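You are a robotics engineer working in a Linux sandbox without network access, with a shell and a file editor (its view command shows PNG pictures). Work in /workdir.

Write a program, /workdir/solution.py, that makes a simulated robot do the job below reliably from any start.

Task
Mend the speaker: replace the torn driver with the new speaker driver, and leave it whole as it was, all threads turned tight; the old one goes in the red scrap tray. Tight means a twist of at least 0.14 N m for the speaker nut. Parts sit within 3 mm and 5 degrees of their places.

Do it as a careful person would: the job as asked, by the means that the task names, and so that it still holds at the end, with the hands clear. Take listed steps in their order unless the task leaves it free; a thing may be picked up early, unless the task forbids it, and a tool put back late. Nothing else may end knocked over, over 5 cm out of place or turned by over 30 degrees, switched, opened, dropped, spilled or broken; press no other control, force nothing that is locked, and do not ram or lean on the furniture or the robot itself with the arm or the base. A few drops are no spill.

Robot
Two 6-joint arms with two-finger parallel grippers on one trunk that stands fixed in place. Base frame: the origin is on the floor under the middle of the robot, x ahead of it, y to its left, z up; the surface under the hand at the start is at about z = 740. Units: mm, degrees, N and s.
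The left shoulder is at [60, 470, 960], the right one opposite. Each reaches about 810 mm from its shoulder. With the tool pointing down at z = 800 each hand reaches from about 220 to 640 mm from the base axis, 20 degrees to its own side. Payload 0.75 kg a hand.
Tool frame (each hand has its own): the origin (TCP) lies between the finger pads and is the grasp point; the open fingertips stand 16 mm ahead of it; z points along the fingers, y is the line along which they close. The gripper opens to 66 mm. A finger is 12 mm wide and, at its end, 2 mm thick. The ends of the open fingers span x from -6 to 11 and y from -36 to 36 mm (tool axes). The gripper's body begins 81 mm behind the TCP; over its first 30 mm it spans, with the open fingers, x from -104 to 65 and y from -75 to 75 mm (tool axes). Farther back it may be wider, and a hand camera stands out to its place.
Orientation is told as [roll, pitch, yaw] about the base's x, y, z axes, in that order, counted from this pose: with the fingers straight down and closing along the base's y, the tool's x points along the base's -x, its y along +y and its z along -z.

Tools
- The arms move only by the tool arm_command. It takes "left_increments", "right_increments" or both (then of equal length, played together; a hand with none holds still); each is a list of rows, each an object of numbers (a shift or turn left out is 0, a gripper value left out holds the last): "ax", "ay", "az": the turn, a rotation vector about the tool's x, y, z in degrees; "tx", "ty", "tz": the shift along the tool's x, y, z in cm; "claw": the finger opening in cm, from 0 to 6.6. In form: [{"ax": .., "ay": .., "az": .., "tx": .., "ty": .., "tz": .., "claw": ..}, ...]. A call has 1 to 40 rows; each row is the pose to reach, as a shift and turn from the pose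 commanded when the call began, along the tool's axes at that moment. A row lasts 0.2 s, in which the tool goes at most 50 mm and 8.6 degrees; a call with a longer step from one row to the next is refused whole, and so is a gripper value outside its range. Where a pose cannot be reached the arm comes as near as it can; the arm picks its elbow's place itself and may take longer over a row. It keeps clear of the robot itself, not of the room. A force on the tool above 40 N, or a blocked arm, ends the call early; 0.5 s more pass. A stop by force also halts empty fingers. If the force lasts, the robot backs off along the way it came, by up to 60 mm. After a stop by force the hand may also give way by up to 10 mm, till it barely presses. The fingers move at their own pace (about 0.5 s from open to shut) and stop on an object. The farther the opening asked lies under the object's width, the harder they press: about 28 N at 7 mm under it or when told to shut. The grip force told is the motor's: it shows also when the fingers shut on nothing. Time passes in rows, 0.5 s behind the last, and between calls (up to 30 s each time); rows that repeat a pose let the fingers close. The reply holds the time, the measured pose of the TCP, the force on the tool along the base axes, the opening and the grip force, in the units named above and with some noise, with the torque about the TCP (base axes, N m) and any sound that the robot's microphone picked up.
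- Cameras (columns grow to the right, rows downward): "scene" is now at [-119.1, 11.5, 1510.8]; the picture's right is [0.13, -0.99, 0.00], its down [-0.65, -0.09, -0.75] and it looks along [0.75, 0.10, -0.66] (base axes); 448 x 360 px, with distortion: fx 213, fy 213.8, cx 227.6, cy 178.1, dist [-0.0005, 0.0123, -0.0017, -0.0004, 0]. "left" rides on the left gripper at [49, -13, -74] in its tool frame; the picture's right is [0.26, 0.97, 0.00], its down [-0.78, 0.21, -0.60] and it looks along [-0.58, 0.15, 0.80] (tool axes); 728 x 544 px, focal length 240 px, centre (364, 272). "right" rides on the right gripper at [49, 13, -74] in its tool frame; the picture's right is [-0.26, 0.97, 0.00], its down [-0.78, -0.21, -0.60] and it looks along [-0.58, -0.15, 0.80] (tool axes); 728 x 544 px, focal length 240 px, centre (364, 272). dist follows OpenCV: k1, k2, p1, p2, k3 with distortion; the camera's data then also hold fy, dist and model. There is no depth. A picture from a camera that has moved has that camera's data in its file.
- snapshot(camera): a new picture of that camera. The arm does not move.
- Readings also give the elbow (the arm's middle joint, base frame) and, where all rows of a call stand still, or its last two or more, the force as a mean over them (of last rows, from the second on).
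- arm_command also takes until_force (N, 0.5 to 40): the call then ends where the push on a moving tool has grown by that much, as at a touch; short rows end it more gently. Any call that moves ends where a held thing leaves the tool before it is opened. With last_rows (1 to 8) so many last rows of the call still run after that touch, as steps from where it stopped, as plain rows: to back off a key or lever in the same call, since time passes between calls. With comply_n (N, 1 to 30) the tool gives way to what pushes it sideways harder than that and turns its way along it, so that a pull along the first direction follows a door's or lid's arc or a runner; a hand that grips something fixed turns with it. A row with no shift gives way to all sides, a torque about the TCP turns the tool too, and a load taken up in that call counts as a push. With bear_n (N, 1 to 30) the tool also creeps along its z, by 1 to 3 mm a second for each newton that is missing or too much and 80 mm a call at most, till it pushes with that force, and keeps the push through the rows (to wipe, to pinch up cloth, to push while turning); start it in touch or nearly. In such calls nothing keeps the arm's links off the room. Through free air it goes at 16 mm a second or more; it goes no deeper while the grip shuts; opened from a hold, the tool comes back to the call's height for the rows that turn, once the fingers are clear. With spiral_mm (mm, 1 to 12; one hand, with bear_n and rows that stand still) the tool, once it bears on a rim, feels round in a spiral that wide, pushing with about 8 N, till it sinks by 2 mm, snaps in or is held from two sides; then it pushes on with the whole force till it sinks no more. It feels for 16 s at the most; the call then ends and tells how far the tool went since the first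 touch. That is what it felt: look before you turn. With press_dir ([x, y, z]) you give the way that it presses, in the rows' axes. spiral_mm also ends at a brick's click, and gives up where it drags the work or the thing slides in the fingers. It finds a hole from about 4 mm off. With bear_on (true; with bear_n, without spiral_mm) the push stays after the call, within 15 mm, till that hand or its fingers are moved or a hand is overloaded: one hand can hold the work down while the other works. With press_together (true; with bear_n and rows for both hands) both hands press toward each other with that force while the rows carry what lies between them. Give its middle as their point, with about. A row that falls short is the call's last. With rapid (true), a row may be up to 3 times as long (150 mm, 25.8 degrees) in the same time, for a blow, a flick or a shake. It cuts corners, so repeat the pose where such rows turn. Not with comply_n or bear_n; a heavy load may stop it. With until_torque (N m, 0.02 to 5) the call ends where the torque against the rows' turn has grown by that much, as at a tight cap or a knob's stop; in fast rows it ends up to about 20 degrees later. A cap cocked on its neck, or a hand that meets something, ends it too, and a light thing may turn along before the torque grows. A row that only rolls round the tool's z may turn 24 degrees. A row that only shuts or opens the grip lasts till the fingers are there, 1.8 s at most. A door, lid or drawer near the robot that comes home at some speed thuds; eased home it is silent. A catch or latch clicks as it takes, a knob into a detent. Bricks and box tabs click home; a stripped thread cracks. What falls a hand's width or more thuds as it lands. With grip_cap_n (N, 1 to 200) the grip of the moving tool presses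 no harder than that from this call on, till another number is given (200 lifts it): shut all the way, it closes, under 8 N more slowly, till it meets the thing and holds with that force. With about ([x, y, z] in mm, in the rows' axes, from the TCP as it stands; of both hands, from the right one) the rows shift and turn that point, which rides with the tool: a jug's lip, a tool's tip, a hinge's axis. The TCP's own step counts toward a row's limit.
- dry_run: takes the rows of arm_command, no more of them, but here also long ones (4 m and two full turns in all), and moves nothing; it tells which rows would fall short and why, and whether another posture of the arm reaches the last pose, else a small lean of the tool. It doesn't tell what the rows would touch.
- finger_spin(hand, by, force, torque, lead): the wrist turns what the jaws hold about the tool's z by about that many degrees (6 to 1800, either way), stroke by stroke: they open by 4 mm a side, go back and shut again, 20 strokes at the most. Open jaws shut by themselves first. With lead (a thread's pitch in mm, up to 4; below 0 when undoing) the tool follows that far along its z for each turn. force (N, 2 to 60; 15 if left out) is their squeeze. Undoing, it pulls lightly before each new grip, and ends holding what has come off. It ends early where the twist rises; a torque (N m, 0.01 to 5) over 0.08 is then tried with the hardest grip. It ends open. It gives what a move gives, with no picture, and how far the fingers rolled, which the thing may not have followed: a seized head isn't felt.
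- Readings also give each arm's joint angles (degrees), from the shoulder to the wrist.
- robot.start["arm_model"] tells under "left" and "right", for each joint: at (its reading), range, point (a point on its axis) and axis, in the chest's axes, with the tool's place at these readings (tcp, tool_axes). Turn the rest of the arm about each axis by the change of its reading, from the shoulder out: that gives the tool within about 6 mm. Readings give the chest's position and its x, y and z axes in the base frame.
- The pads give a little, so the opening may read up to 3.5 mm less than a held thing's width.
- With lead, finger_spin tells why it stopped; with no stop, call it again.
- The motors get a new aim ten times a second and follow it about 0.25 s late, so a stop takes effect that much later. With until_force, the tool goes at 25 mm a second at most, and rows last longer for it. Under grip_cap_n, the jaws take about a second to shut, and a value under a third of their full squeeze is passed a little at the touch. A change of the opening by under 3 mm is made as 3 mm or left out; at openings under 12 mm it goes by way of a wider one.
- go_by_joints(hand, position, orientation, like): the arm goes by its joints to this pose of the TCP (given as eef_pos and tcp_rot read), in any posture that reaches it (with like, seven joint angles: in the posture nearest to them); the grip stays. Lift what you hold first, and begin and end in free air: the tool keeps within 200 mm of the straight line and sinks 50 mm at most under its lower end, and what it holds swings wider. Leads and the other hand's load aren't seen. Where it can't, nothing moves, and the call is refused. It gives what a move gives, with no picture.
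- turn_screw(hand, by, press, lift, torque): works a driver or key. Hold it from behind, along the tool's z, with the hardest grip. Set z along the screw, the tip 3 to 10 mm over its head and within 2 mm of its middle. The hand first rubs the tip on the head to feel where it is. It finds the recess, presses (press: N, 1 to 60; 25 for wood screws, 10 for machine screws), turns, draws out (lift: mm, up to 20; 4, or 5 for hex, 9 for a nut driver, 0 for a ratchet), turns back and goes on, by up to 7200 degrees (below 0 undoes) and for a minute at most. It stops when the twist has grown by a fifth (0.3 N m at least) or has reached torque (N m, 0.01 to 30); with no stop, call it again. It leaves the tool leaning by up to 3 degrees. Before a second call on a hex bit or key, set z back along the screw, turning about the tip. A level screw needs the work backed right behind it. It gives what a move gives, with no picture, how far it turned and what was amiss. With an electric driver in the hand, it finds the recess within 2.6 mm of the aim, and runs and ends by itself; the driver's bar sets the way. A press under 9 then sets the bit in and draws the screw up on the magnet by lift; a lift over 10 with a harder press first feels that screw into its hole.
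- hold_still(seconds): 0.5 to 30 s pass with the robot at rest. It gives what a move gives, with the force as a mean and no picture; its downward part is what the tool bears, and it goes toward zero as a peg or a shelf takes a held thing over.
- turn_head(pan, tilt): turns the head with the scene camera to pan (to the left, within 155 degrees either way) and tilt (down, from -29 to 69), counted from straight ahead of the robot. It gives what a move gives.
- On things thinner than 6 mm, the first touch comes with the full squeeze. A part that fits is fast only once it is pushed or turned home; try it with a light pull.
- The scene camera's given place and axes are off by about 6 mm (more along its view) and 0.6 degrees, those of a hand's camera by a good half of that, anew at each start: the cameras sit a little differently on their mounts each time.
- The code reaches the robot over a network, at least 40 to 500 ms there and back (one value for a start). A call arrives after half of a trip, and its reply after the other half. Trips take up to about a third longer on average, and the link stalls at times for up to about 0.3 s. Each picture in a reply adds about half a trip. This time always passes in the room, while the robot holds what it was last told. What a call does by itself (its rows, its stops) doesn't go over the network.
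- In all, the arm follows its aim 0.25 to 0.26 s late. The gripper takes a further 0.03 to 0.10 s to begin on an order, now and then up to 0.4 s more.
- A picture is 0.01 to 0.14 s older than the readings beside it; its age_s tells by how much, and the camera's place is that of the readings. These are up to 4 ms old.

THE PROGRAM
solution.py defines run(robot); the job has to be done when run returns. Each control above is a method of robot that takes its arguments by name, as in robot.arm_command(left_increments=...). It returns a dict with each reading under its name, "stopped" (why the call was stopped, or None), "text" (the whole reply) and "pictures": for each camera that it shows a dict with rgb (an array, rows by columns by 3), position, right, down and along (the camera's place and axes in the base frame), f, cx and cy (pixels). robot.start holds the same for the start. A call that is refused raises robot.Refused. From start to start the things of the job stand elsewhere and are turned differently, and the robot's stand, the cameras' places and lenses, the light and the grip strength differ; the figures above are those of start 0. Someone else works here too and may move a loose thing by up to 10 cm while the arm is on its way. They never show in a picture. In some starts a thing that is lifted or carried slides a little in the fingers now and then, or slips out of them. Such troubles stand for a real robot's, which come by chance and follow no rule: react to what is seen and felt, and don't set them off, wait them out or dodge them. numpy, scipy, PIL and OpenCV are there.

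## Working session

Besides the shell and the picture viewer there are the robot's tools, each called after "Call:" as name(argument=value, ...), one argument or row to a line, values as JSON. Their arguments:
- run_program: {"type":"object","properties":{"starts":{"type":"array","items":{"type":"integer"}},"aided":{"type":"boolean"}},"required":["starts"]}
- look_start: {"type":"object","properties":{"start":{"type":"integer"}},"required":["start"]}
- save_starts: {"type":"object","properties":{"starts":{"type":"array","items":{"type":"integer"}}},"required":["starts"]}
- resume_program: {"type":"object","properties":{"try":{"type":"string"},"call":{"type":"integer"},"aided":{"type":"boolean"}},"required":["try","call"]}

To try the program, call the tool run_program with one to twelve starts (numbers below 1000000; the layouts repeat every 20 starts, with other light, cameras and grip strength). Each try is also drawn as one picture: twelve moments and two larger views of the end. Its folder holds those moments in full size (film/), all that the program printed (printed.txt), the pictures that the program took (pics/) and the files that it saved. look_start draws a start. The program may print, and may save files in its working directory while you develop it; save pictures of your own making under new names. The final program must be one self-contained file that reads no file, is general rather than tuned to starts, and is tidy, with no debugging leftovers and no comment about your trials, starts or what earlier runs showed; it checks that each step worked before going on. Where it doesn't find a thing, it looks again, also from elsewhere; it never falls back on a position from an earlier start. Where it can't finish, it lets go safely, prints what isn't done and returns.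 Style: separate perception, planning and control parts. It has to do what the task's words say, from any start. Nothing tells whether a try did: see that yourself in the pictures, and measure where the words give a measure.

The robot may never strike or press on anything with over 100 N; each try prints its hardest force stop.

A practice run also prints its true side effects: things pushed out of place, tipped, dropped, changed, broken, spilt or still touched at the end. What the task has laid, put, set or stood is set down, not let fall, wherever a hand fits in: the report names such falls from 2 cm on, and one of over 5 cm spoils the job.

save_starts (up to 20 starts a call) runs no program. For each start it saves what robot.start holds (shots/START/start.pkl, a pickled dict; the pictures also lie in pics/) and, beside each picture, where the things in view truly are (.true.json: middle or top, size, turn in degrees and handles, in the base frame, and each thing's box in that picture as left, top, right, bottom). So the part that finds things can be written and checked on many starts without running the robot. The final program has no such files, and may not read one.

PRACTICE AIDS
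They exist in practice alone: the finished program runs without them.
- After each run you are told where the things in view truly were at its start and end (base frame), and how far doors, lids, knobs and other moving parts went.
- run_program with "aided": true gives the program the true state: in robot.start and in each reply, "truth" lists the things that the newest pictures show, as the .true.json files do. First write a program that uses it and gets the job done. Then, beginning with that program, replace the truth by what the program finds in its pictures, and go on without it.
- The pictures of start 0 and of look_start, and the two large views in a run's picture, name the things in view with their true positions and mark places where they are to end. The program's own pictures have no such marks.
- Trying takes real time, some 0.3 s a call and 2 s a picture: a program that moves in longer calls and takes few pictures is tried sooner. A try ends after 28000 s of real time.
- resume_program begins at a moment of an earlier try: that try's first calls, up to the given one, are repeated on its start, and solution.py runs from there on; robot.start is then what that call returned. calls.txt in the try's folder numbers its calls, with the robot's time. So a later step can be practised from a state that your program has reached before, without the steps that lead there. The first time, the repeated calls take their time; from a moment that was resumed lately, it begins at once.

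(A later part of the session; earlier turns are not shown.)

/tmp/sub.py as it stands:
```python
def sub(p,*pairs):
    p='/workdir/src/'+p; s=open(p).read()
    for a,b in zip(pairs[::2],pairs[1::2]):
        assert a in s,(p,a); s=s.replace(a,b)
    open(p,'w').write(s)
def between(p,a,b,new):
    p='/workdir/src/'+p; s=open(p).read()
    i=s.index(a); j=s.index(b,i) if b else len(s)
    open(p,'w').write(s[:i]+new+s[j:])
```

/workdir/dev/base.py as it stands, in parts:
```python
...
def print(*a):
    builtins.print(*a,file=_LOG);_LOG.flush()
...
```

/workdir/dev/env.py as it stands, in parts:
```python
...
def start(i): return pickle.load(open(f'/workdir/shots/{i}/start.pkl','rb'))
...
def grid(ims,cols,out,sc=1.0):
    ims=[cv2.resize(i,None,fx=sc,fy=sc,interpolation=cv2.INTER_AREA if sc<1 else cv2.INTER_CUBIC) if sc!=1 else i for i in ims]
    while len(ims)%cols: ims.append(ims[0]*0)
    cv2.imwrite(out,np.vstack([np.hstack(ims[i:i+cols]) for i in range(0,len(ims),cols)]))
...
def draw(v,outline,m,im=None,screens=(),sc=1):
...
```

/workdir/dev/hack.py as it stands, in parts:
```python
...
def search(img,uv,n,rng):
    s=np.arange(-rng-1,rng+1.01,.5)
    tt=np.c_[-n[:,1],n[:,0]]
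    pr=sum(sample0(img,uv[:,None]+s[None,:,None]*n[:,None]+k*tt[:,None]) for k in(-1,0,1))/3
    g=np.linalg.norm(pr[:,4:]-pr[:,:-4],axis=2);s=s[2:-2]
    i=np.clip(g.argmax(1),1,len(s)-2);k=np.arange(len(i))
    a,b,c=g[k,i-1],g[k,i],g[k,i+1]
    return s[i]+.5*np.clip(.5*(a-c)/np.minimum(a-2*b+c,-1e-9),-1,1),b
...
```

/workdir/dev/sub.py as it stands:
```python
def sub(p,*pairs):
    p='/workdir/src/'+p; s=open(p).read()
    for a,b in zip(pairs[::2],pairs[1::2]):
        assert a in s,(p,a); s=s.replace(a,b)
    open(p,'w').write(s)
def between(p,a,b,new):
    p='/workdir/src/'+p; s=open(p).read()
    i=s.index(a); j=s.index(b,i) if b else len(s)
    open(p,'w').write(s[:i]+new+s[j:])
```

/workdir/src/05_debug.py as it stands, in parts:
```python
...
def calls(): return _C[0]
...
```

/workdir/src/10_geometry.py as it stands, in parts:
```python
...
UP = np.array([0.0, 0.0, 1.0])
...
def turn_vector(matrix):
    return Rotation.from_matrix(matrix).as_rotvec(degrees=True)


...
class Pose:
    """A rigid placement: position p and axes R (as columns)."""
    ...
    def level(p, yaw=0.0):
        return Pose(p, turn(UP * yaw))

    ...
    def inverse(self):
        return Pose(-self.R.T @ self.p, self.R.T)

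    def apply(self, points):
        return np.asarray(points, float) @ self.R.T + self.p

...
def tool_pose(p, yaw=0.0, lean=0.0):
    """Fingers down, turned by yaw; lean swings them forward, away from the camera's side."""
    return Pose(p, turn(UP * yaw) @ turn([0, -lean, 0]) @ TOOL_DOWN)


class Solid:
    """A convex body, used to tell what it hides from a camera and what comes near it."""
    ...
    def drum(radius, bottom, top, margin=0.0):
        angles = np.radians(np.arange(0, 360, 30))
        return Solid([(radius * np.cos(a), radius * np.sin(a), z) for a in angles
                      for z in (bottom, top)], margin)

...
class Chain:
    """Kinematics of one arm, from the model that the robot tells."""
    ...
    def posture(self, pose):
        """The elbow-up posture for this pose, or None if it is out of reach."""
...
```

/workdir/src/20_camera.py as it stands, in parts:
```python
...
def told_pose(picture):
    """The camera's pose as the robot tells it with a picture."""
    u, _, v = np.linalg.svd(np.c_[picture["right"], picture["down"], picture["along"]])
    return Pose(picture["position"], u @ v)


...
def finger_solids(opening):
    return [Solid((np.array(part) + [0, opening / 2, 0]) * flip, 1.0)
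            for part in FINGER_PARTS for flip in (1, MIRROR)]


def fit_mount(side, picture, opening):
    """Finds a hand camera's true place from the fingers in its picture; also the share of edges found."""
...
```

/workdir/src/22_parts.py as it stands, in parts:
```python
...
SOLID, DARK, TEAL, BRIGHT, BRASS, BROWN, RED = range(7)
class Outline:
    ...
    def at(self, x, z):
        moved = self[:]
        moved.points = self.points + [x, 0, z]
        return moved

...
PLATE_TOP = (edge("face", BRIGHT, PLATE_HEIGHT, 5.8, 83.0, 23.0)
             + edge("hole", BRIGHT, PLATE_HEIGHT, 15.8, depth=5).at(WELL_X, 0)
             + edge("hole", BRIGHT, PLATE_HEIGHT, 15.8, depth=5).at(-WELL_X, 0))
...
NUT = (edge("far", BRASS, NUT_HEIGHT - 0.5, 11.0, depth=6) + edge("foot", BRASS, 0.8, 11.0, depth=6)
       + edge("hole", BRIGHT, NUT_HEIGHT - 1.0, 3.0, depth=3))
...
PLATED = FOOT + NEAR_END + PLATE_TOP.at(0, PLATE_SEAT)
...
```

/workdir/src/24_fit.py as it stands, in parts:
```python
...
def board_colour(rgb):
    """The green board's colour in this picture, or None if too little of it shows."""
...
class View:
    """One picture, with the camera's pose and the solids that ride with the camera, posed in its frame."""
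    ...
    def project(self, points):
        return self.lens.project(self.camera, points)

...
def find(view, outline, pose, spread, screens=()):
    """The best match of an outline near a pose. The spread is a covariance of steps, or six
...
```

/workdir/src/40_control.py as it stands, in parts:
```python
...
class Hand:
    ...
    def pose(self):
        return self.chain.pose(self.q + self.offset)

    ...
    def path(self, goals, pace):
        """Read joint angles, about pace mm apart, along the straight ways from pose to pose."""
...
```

View /workdir/pics/a.png

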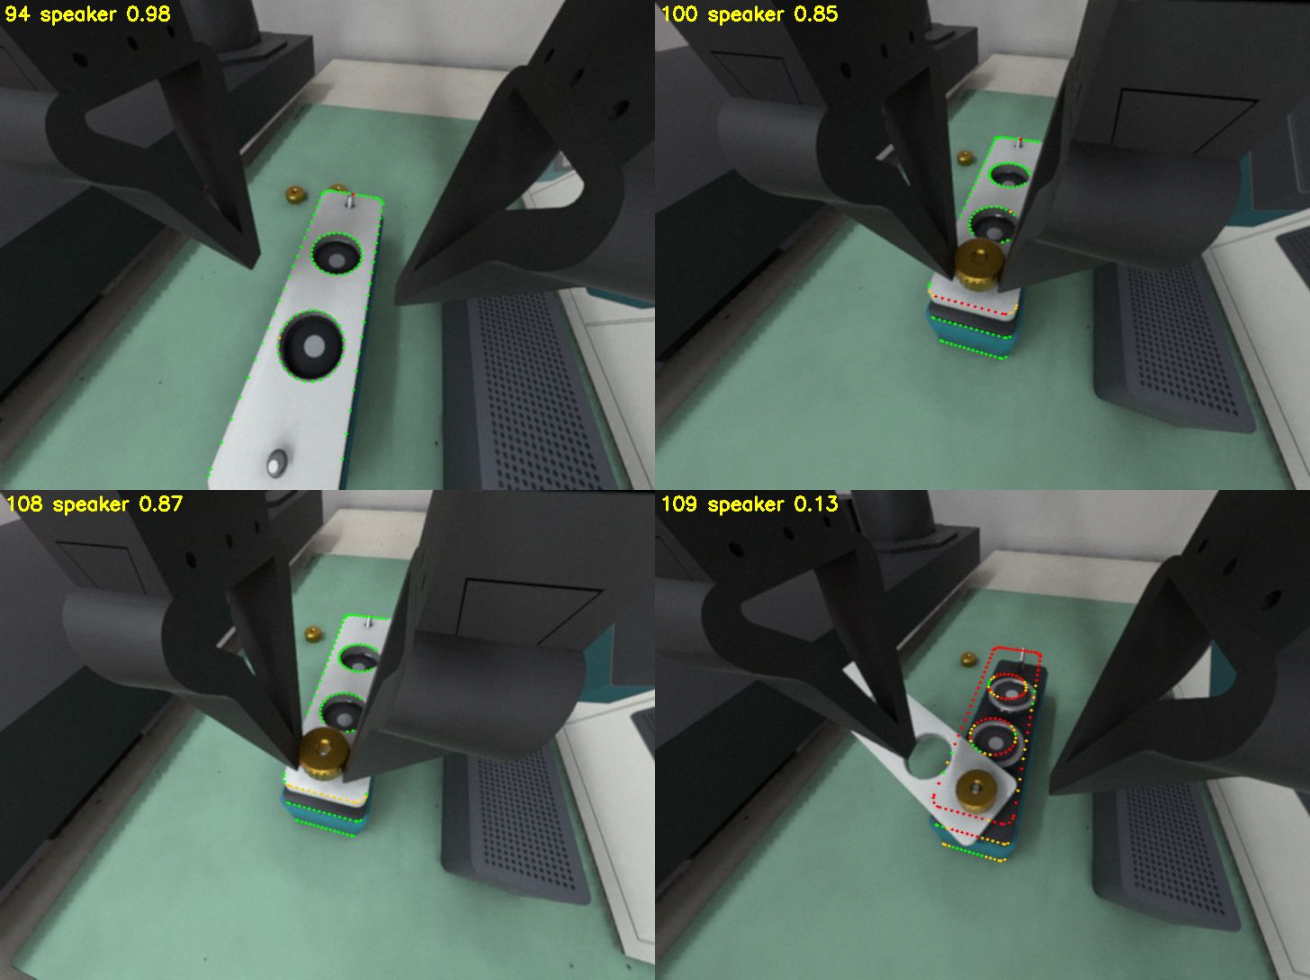

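```bash
cd /workdir; ls runs/026_start12/pics | head -8; ls runs/026_start12/pics | wc -l; cat dev/env.py; cat dev/cal2.py | head -60; head -c 900 runs/026_start12/pics/$(ls runs/026_start12/pics | grep json | tail -1); sed -n '440,444p' runs/026_start12/calls.txt | cut -c1-200
```

```text
138_left.json
138_left.png
140_left.json
140_left.png
193_left.json
193_left.png
195_left.json
195_left.png
152
import glob,os,pickle,json,sys,time
os.chdir('/tmp')
for _f in sorted(glob.glob('/workdir/src/[1-9]*.py')): exec(compile(open(_f).read(),_f,'exec'))
os.chdir('/workdir')
def note(*a): print(*a)
np.set_printoptions(precision=2,suppress=True,linewidth=220)
def start(i): return pickle.load(open(f'/workdir/shots/{i}/start.pkl','rb'))
def truths(i):
    d={}
    for c in ['scene','left','right']:
        for t in json.load(open(f'/workdir/shots/{i}/pics/000_{c}.true.json'))['things']: d[t['name']]=t
    return d
def dots(im,uv,col,r=1):
    for q in np.asarray(uv).reshape(-1,2):
        if np.abs(q).max()<3000: cv2.circle(im,(int(q[0]*8),int(q[1]*8)),int(8*r),col,-1,cv2.LINE_AA,3)
def grid(ims,cols,out,sc=1.0):
    ims=[cv2.resize(i,None,fx=sc,fy=sc,interpolation=cv2.INTER_AREA if sc<1 else cv2.INTER_CUBIC) if sc!=1 else i for i in ims]
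    while len(ims)%cols: ims.append(ims[0]*0)
    cv2.imwrite(out,np.vstack([np.hstack(ims[i:i+cols]) for i in range(0,len(ims),cols)]))
def mkview(d,offset=None,chain=None):
    tool=chain.pose(d['q']+(d['offset'] if offset is None else offset));m=Pose(*d['mount'])
    b=board_colour(d['pic']['rgb'])
    v=View(d['pic'],tool@m,b,[(s,m.inverse()) for s in finger_solids(d['w'])]);v.tool=tool;return v
def draw(v,outline,m,im=None,screens=(),sc=1):
    if im is None:
        im=np.clip(v.rgb[:,:,::-1],0,255).astype(np.uint8).copy()
        if sc!=1: im=cv2.resize(im,None,fx=sc,fy=sc,interpolation=cv2.INTER_CUBIC)
    P,n,s,f=edge_shifts(v,outline,m.pose,2.5,screens)
    if len(P):
        uv=(v.project(P)+.5)*sc-.5;ok=f&(np.abs(s)<1);dots(im,uv[ok],(0,255,0),1);dots(im,uv[f&~ok],(0,200,255),1);dots(im,uv[~f],(0,0,255),1)
    return im
exec(open('/workdir/dev/env.py').read())
run=sorted(glob.glob('/workdir/runs/'+sys.argv[1]+'*'))[-1]
D=pickle.load(open(run+'/cal.pkl','rb'));st=pickle.load(open(run+'/start.pkl','rb'));ch=Chain(st,'left')
M=Pose(*D[0]['mount']);print('mount vs nominal',nominal_mount('left').step_to(M))
S=[]
for d in D:
    v=mkview(d,chain=ch);sp=Pose(*d['sp'])
    m=find(v,PLATED,sp,[5,5,5,2,2,2])
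    nut=m.pose@Pose((-70,0,70))
    mn=find(v,NUT,nut,[2,2,.01,.01,.01,.01])
    loc=v.tool.inverse()@nut
    print(d['tag'],round(d['q'][5]),'n',m.count,round(m.share,2),'nut base',nut.p,'tilt',turn_vector(m.pose.R@sp.R.T),'tool',loc.p,'direct',(mn.pose.p-nut.p)@v.tool.R,round(mn.share,2),'tcp',v.tool.p)
    S.append((d,v.camera.inverse()@m.pose,m))
# joint fit: mount change, offsets, speaker pose
def res(x,wm):
    Mx=M.moved(x[:6]);sp=Pose(*D[0]['sp']).moved(np.r_[x[12:14],0,0,0,x[14]]);r=[]
    for d,seen,m in S:
        p=ch.pose(d['q']+d['offset']+x[6:12])@Mx@seen
        a=(p@Pose((-40,0,60))).step_to(sp@Pose((-40,0,60)));r+=list(a/[.4,.4,.6,.3,.3,.2])
    return np.r_[r,x[:6]/wm,x[6:12]/2]
for wm in (np.full(6,.001),np.array([3,3,3,1,1,1.])):
    o=least_squares(res,np.zeros(15),args=(wm,));print('mount',o.x[:6],'off',o.x[6:12],'sp',o.x[12:]);print((o.fun[:-12].reshape(-1,6)*[.4,.4,.6,.3,.3,.2]).std(0))
    Mx=M.moved(o.x[:6]);print('tip shift in tool',(Mx@M.inverse()).apply([[0,0,16],[0,0,40]])-[[0,0,16],[0,0,40]])
print((o.fun[:-12].reshape(-1,6)*[.4,.4,.6,.3,.3,.2]))
{"position": [268.5, 90.8, 1023.7], "right": [0.7023, 0.7101, -0.0494], "down": [0.6036, -0.5573, 0.5701], "along": [0.3774, -0.4302, -0.82], "f": 240.3, "cx": 364.0, "cy": 272.0, "age_s": 0.097}440 1181.0 s arm_command
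441 1181.1 s snapshot
442 1182.8 s arm_command
443 1182.8 s snapshot
444 1187.3 s arm_command
```

```bash
cd /workdir; cat > dev/off.py <<'E'
exec(open('/workdir/dev/env.py').read())
import re
class Run:
    def __init__(s,p,side='left'):
        s.dir=sorted(glob.glob('/workdir/runs/'+p+'*'))[-1];s.st=pickle.load(open(s.dir+'/start.pkl','rb'));s.side=side
        s.mount=fit_mount(side,s.st['pictures'][side],66.1)[0];s.chain=Chain(s.st,side);s.log=open(s.dir+'/log.txt').read().split('\n')
    def pic(s,k):
        p=json.load(open(f'{s.dir}/pics/{k:03d}_{s.side}.json'));p['rgb']=cv2.imread(f'{s.dir}/pics/{k:03d}_{s.side}.png')[:,:,::-1].copy();return p
    def before(s,k):
        for l in s.log[::-1]:
            m=re.match(r'\s+'+s.side[0]+r' #(\d+) ',l)
            if m and int(m[1])<k:
                tr=[(t[0],np.array([float(x) for x in t[1:4]]),float(t[4]),float(t[5])) for t in re.findall(r'<(\w+) (\S+) (\S+) (\S+) y(\S+) t(\S+)>',l)]
                return dict(p=np.array([float(x) for x in re.search(r'p=\[([^\]]*)\]',l)[1].split()]),w=float(re.search(r' w=(\S+)',l)[1]),truth=tr)
    def view(s,k):
        p=s.pic(k);b=s.before(k);v=View(p,s.mount,board_colour(p['rgb']),[(x,s.mount.inverse()) for x in finger_solids(b['w'])]);v.b=b;return v
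def zoom(v,items,c,half=60,sc=6):
    im=cv2.resize(np.clip(v.raw if hasattr(v,'raw') else v.rgb,0,255).astype(np.uint8)[:,:,::-1].copy(),None,fx=sc,fy=sc,interpolation=cv2.INTER_CUBIC)
    for o,m,scr in items: draw(v,o,m,im,scr,sc)
    x,y=(np.array(c)*sc).astype(int);h=half*sc
    return cv2.rotate(im[max(0,y-h):y+h,max(0,x-h):x+h],cv2.ROTATE_180)
E
cat > dev/n1.py <<'E'
exec(open('/workdir/dev/off.py').read())
R=Run('026');ims=[]
for k in (449,451,459,480):
    v=R.view(k);h=tool_pose(UP*18).inverse()
    for i in range(3):
        m=find(v,NUT,h,[3,.3,3,.3,.3,.7]);print(k,m.pose.p,m.count,round(m.share,2));h=m.pose
    m2=find(v,NUT,h,[3,.3,3,3,3,.7]);print('   free',m2.pose.p,turn_vector(m2.pose.R@h.R.T),m2.share, v.b)
    v.raw=R.pic(k)['rgb']
    ims.append(zoom(v,[(NUT,m,())],v.project(h.apply([0,0,6])),50,6))
grid(ims,2,'pics/a.png')
E
python3 dev/n1.py
```

```text
449 [ 0.  0. 18.] 0 0.0
449 [ 0.  0. 18.] 0 0.0
449 [ 0.  0. 18.] 0 0.0
   free [ 0.  0. 18.] [0. 0. 0.] 0.0 {'p': array([322.6, 259.1, 780.9]), 'w': 20.7, 'truth': [('body', array([357., 106., 789.]), -87.0, 0.0), ('nut', array([275., 241., 756.]), -72.0, 0.0), ('nut', array([324., 257., 770.]), -34.0, 0.0)]}
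451 [-8.19 -0.05  8.21] 30 0.13
451 [-6.7  -0.1   6.16] 30 0.13
451 [-3.22  0.23  1.24] 30 0.17
   free [-1.14  0.36 -2.94] [ 1.64 -1.53 -0.01] 0.13333333333333333 {'p': array([360.7,  37.3, 849.6]), 'w': 20.7, 'truth': [('body', array([357., 106., 789.]), -87.0, 0.0), ('nut', array([275., 241., 756.]), -72.0, 0.0), ('nut', array([363.,  35., 838.]), 88.0, 1.0)]}Traceback (most recent call last):
  File "/workdir/dev/n1.py", line 4, in <module>
    v=R.view(k);h=tool_pose(UP*18).inverse()
  File "<string>", line 16, in view
  File "<string>", line 8, in pic
FileNotFoundError: [Errno 2] No such file or directory: '/workdir/runs/026_start12/pics/459_left.json'
```

View /workdir/pics/a.png

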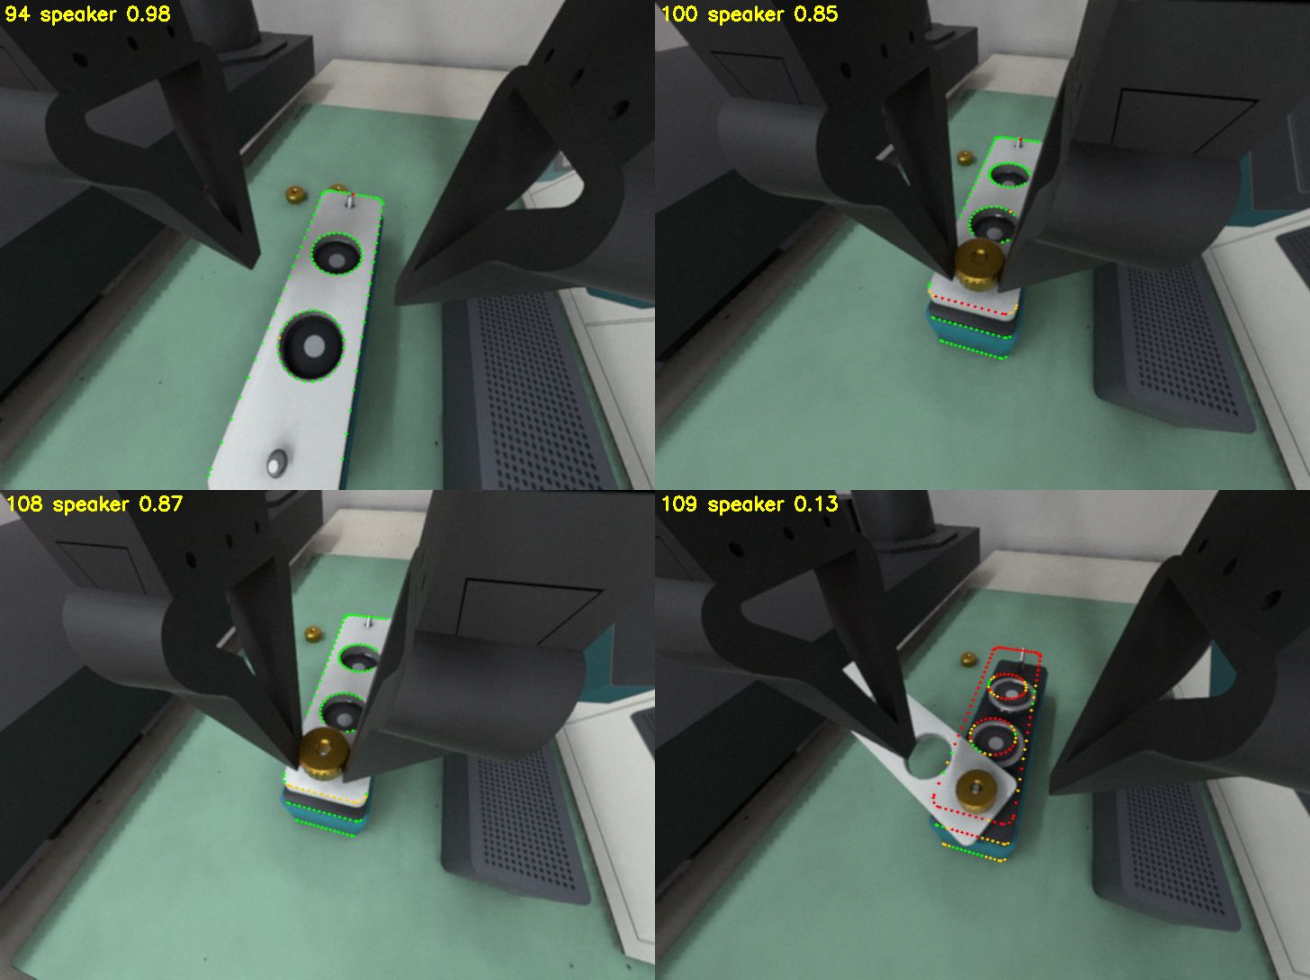

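```bash
cd /workdir; ls runs/026_start12/pics | grep png | tr '\n' ' '; echo; grep snapshot runs/026_start12/calls.txt | cut -d' ' -f1 | tr '\n' ' '
```

```text
138_left.png 140_left.png 193_left.png 195_left.png 197_left.png 203_left.png 206_left.png 256_left.png 259_left.png 261_left.png 267_left.png 269_left.png 275_left.png 277_left.png 283_left.png 286_right.png 289_right.png 291_right.png 299_right.png 302_right.png 304_right.png 312_right.png 315_right.png 322_left.png 324_left.png 331_left.png 333_left.png 342_left.png 352_left.png 359_left.png 369_left.png 379_left.png 389_left.png 396_left.png 406_left.png 415_left.png 425_left.png 436_left.png 438_left.png 440_left.png 447_left.png 449_left.png 451_left.png 453_left.png 462_left.png 464_left.png 466_left.png 471_left.png 473_left.png 475_left.png 482_left.png 484_left.png 486_left.png 496_left.png 499_left.png 501_left.png 507_left.png 509_left.png 517_left.png 526_left.png 531_left.png 540_left.png 611_left.png 613_left.png 615_left.png 617_left.png 619_left.png 621_left.png 624_scene.png 626_left.png 628_left.png 630_left.png 632_left.png 634_left.png 636_left.png 638_left.png 
3 5 7 9 11 18 20 26 28 30 34 36 69 71 75 77 104 110 112 158 160 162 168 170 216 218 220 226 228 233 235 241 244 246 248 256 258 260 268 270 277 279 285 287 295 304 311 320 329 338 344 353 362 371 381 383 385 392 394 396 398 406 408 410 415 417 419 425 427 429 439 441 443 449 451 459 467 472 480 549 551 553 555 557 559 562 564 566 568 570 572 574 576 
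```

```bash
cd /workdir; python3 - <<'E'
exec(open('/workdir/dev/sub.py').read())
s=open('dev/off.py').read()
s=s.replace("""        p=json.load(open(f'{s.dir}/pics/{k:03d}_{s.side}.json'));p['rgb']=cv2.imread(f'{s.dir}/pics/{k:03d}_{s.side}.png')[:,:,::-1].copy();return p""",
"""        f=s.files[k];p=json.load(open(f[:-3]+'json'));p['rgb']=cv2.imread(f)[:,:,::-1].copy();return p""")
s=s.replace("""    def pic(s,k):""","""        F=sorted(glob.glob(s.dir+'/pics/*.png'),key=lambda f:int(os.path.basename(f).split('_')[0]));K=[int(l.split()[0]) for l in open(s.dir+'/calls.txt') if 'snapshot' in l]
        s.files=dict(zip(K[::-1],F[::-1]))
    def pic(s,k):""")
open('dev/off.py','w').write(s)
E
python3 dev/n1.py
```

```text
449 [ 0.72 -0.13 16.15] 26 0.77
449 [ 0.74 -0.15 16.12] 26 0.77
449 [ 0.74 -0.15 16.12] 26 0.77
   free [ 0.8  -0.29 16.11] [ 1.24  0.26 -0.  ] 0.7307692307692307 {'p': array([322.6, 259.1, 780.9]), 'w': 20.7, 'truth': [('body', array([357., 106., 789.]), -87.0, 0.0), ('nut', array([275., 241., 756.]), -72.0, 0.0), ('nut', array([324., 257., 770.]), -34.0, 0.0)]}
451 [ 0.2  -0.06 16.9 ] 26 0.65
451 [ 0.22 -0.07 16.86] 26 0.65
451 [ 0.24 -0.06 16.81] 26 0.65
   free [ 0.14 -0.26 16.58] [ 2.34 -1.99 -0.  ] 0.7037037037037037 {'p': array([360.7,  37.3, 849.6]), 'w': 20.7, 'truth': [('body', array([357., 106., 789.]), -87.0, 0.0), ('nut', array([275., 241., 756.]), -72.0, 0.0), ('nut', array([363.,  35., 838.]), 88.0, 1.0)]}
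459 [-0.57 -0.05 17.22] 26 0.58
459 [-0.54 -0.08 17.15] 26 0.54
459 [-0.54 -0.09 17.14] 26 0.54
   free [-0.81 -0.12 16.89] [ 0.91 -5.53  0.  ] 0.6296296296296297 {'p': array([359. ,  36.3, 852.4]), 'w': 20.7, 'truth': [('body', array([357., 106., 789.]), -88.0, 0.0), ('nut', array([275., 241., 756.]), -72.0, 0.0), ('nut', array([361.,  34., 841.]), 87.0, 2.0)]}
480 [-1.12  0.29 18.09] 26 0.58
480 [-1.19  0.35 18.21] 26 0.58
480 [-1.2   0.36 18.22] 26 0.58
   free [-1.16  0.21 17.97] [ 8.83 -2.98 -0.02] 0.6086956521739131 {'p': array([357. ,  36.3, 855.3]), 'w': 20.7, 'truth': [('body', array([357., 106., 789.]), -88.0, 0.0), ('nut', array([275., 241., 756.]), -72.0, 0.0), ('nut', array([359.,  34., 845.]), 85.0, 1.0)]}
```

View /workdir/pics/a.png

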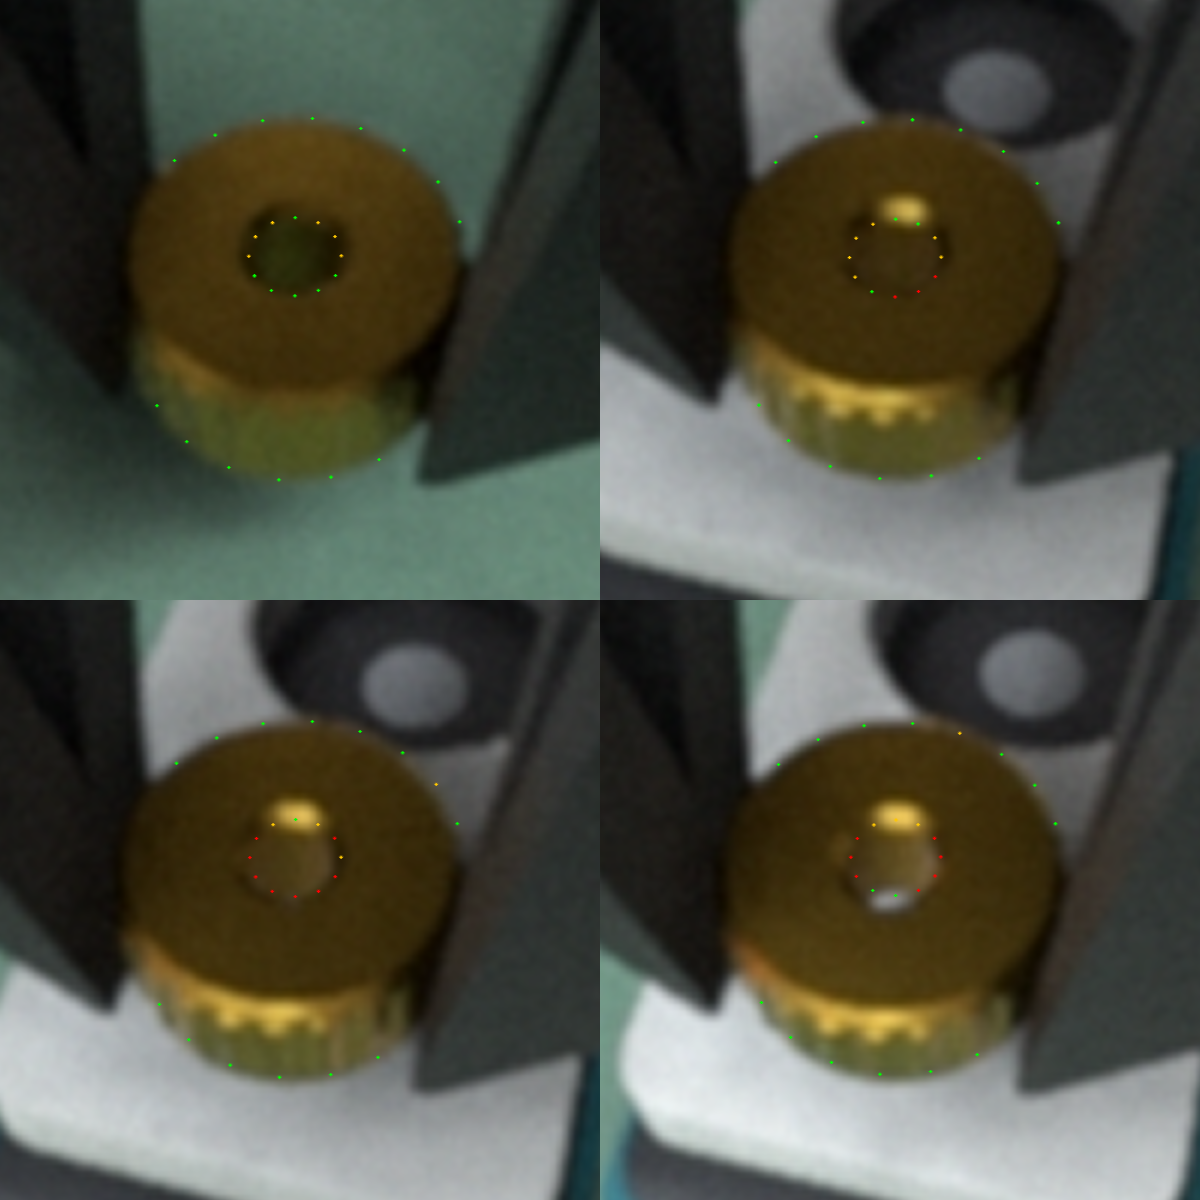

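```bash
cd /workdir; cat > dev/n2.py <<'E'
exec(open('/workdir/dev/off.py').read())
R=Run('026');ims=[]
off=np.array([1.1,.3,-.9,-3.5,1.5,2.])
for k in (439,451,459,467,472,480):
    v=R.view(k);p=R.pic(k)
    fc=told_pose(R.st['pictures']['left']).inverse()@R.chain.pose(np.array(R.st['left_joint angles'])[Chain.JOINTS])
    t=told_pose(p)@fc;q=R.chain.posture(t);tool=R.chain.pose(q+off)
    body=[t for t in v.b['truth'] if t[0]=='body'][0];nut=v.b['truth'][-1]
    sp=Pose.level([*body[1][:2],750],body[2]+180)
    v.camera=tool@R.mount
    h=tool_pose(UP*16.5).inverse();scr=[(Solid.drum(11,0,12,1),tool@h)] if k>440 else []
    for name,o in (('all',PLATED),('noend',PLATED[~((PLATED.points[:,0]<-78)&(PLATED.points[:,2]>65))]),('plate',PLATE_TOP.at(0,61)[PLATE_TOP.points[:,0]>-78])):
        m=find(v,o,sp,[4,4,4,2,2,2],scr)
        print(k,name,m.count,round(m.share,2),'stud-true',m.pose.apply([-70,0,79])-sp.apply([-70,0,79]),'far',m.pose.apply([70,0,79])-sp.apply([70,0,79]),'rot',turn_vector(m.pose.R@sp.R.T))
        if name=='noend': mm=m;oo=o
    if k>440:
        mn=find(v,NUT[NUT.layer==BRASS],tool@h,[3,3,.05,.1,.1,.1]);print('    nut-true',mn.pose.apply([0,0,6])-nut[1],mn.share)
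    v.raw=p['rgb']
    im=zoom(v,[(oo,mm,scr)],v.project(sp.apply([-40,0,60])),150,2)
    ims.append(cv2.resize(im,(600,600)))
grid(ims,3,'pics/a.png')
E
python3 dev/n2.py
```

```text
439 all 116 0.98 stud-true [-1.37 -2.14  1.36] far [ 0.12 -2.07  1.62] rot [ 0.12 -0.38 -0.61]
439 noend 115 0.98 stud-true [-1.37 -2.15  1.4 ] far [ 0.11 -2.08  1.62] rot [ 0.11 -0.4  -0.61]
439 plate 115 0.98 stud-true [-1.37 -2.15  1.4 ] far [ 0.11 -2.08  1.62] rot [ 0.11 -0.4  -0.61]
451 all 124 0.85 stud-true [-2.05 -0.94 -0.42] far [-0.56 -0.87  0.33] rot [ 0.33 -0.46 -0.61]
451 noend 107 0.97 stud-true [-2.02 -0.92 -0.43] far [-0.57 -0.85  0.31] rot [ 0.32 -0.45 -0.6 ]
451 plate 72 0.96 stud-true [-1.6  -1.94  0.92] far [-0.25 -1.87  0.87] rot [-0.   -0.34 -0.55]
    nut-true [-1.61 -0.41  1.5 ] 1.0
459 all 119 0.86 stud-true [-1.96 -0.74 -0.15] far [-1.59 -0.72  0.57] rot [ 0.31 -0.44 -0.15]
459 noend 102 0.98 stud-true [-1.91 -0.72 -0.14] far [-1.63 -0.71  0.54] rot [ 0.29 -0.41 -0.12]
459 plate 69 0.99 stud-true [-1.54 -1.52  0.85] far [-1.34 -1.51  1.05] rot [ 0.09 -0.34 -0.08]
    nut-true [-1.58  0.57  0.55] 0.8571428571428571
467 all 124 0.87 stud-true [-2.1  -0.66  0.35] far [-1.66 -0.65  1.04] rot [ 0.29 -0.27 -0.18]
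467 noend 107 0.99 stud-true [-2.1  -0.63  0.36] far [-1.66 -0.62  1.02] rot [ 0.28 -0.27 -0.18]
467 plate 73 0.99 stud-true [-2.03 -0.76  0.51] far [-1.57 -0.75  1.1 ] rot [ 0.25 -0.17 -0.19]
    nut-true [-1.55 -0.05  1.32] 1.0
472 all 119 0.87 stud-true [-2.18 -1.09  0.66] far [-1.74 -1.08  1.34] rot [ 0.29 -0.23 -0.18]
472 noend 103 1.0 stud-true [-2.18 -1.03  0.78] far [-1.79 -1.01  1.29] rot [ 0.22 -0.36 -0.16]
472 plate 69 0.99 stud-true [-1.96 -1.53  1.36] far [-1.65 -1.52  1.63] rot [ 0.12 -0.33 -0.13]
    nut-true [-2.12  0.09  1.38] 0.8571428571428571
480 all 119 0.87 stud-true [-2.66  0.64 -0.54] far [-2.2   0.64  1.18] rot [ 0.7   0.11 -0.19]
480 noend 102 0.99 stud-true [-2.66  0.7  -0.48] far [-2.22  0.71  1.12] rot [ 0.65  0.08 -0.18]
480 plate 70 1.0 stud-true [-2.37  0.03  0.42] far [-2.04  0.04  1.59] rot [ 0.48  0.07 -0.13]
    nut-true [-2.14  1.37 -0.35] 0.7857142857142857
```

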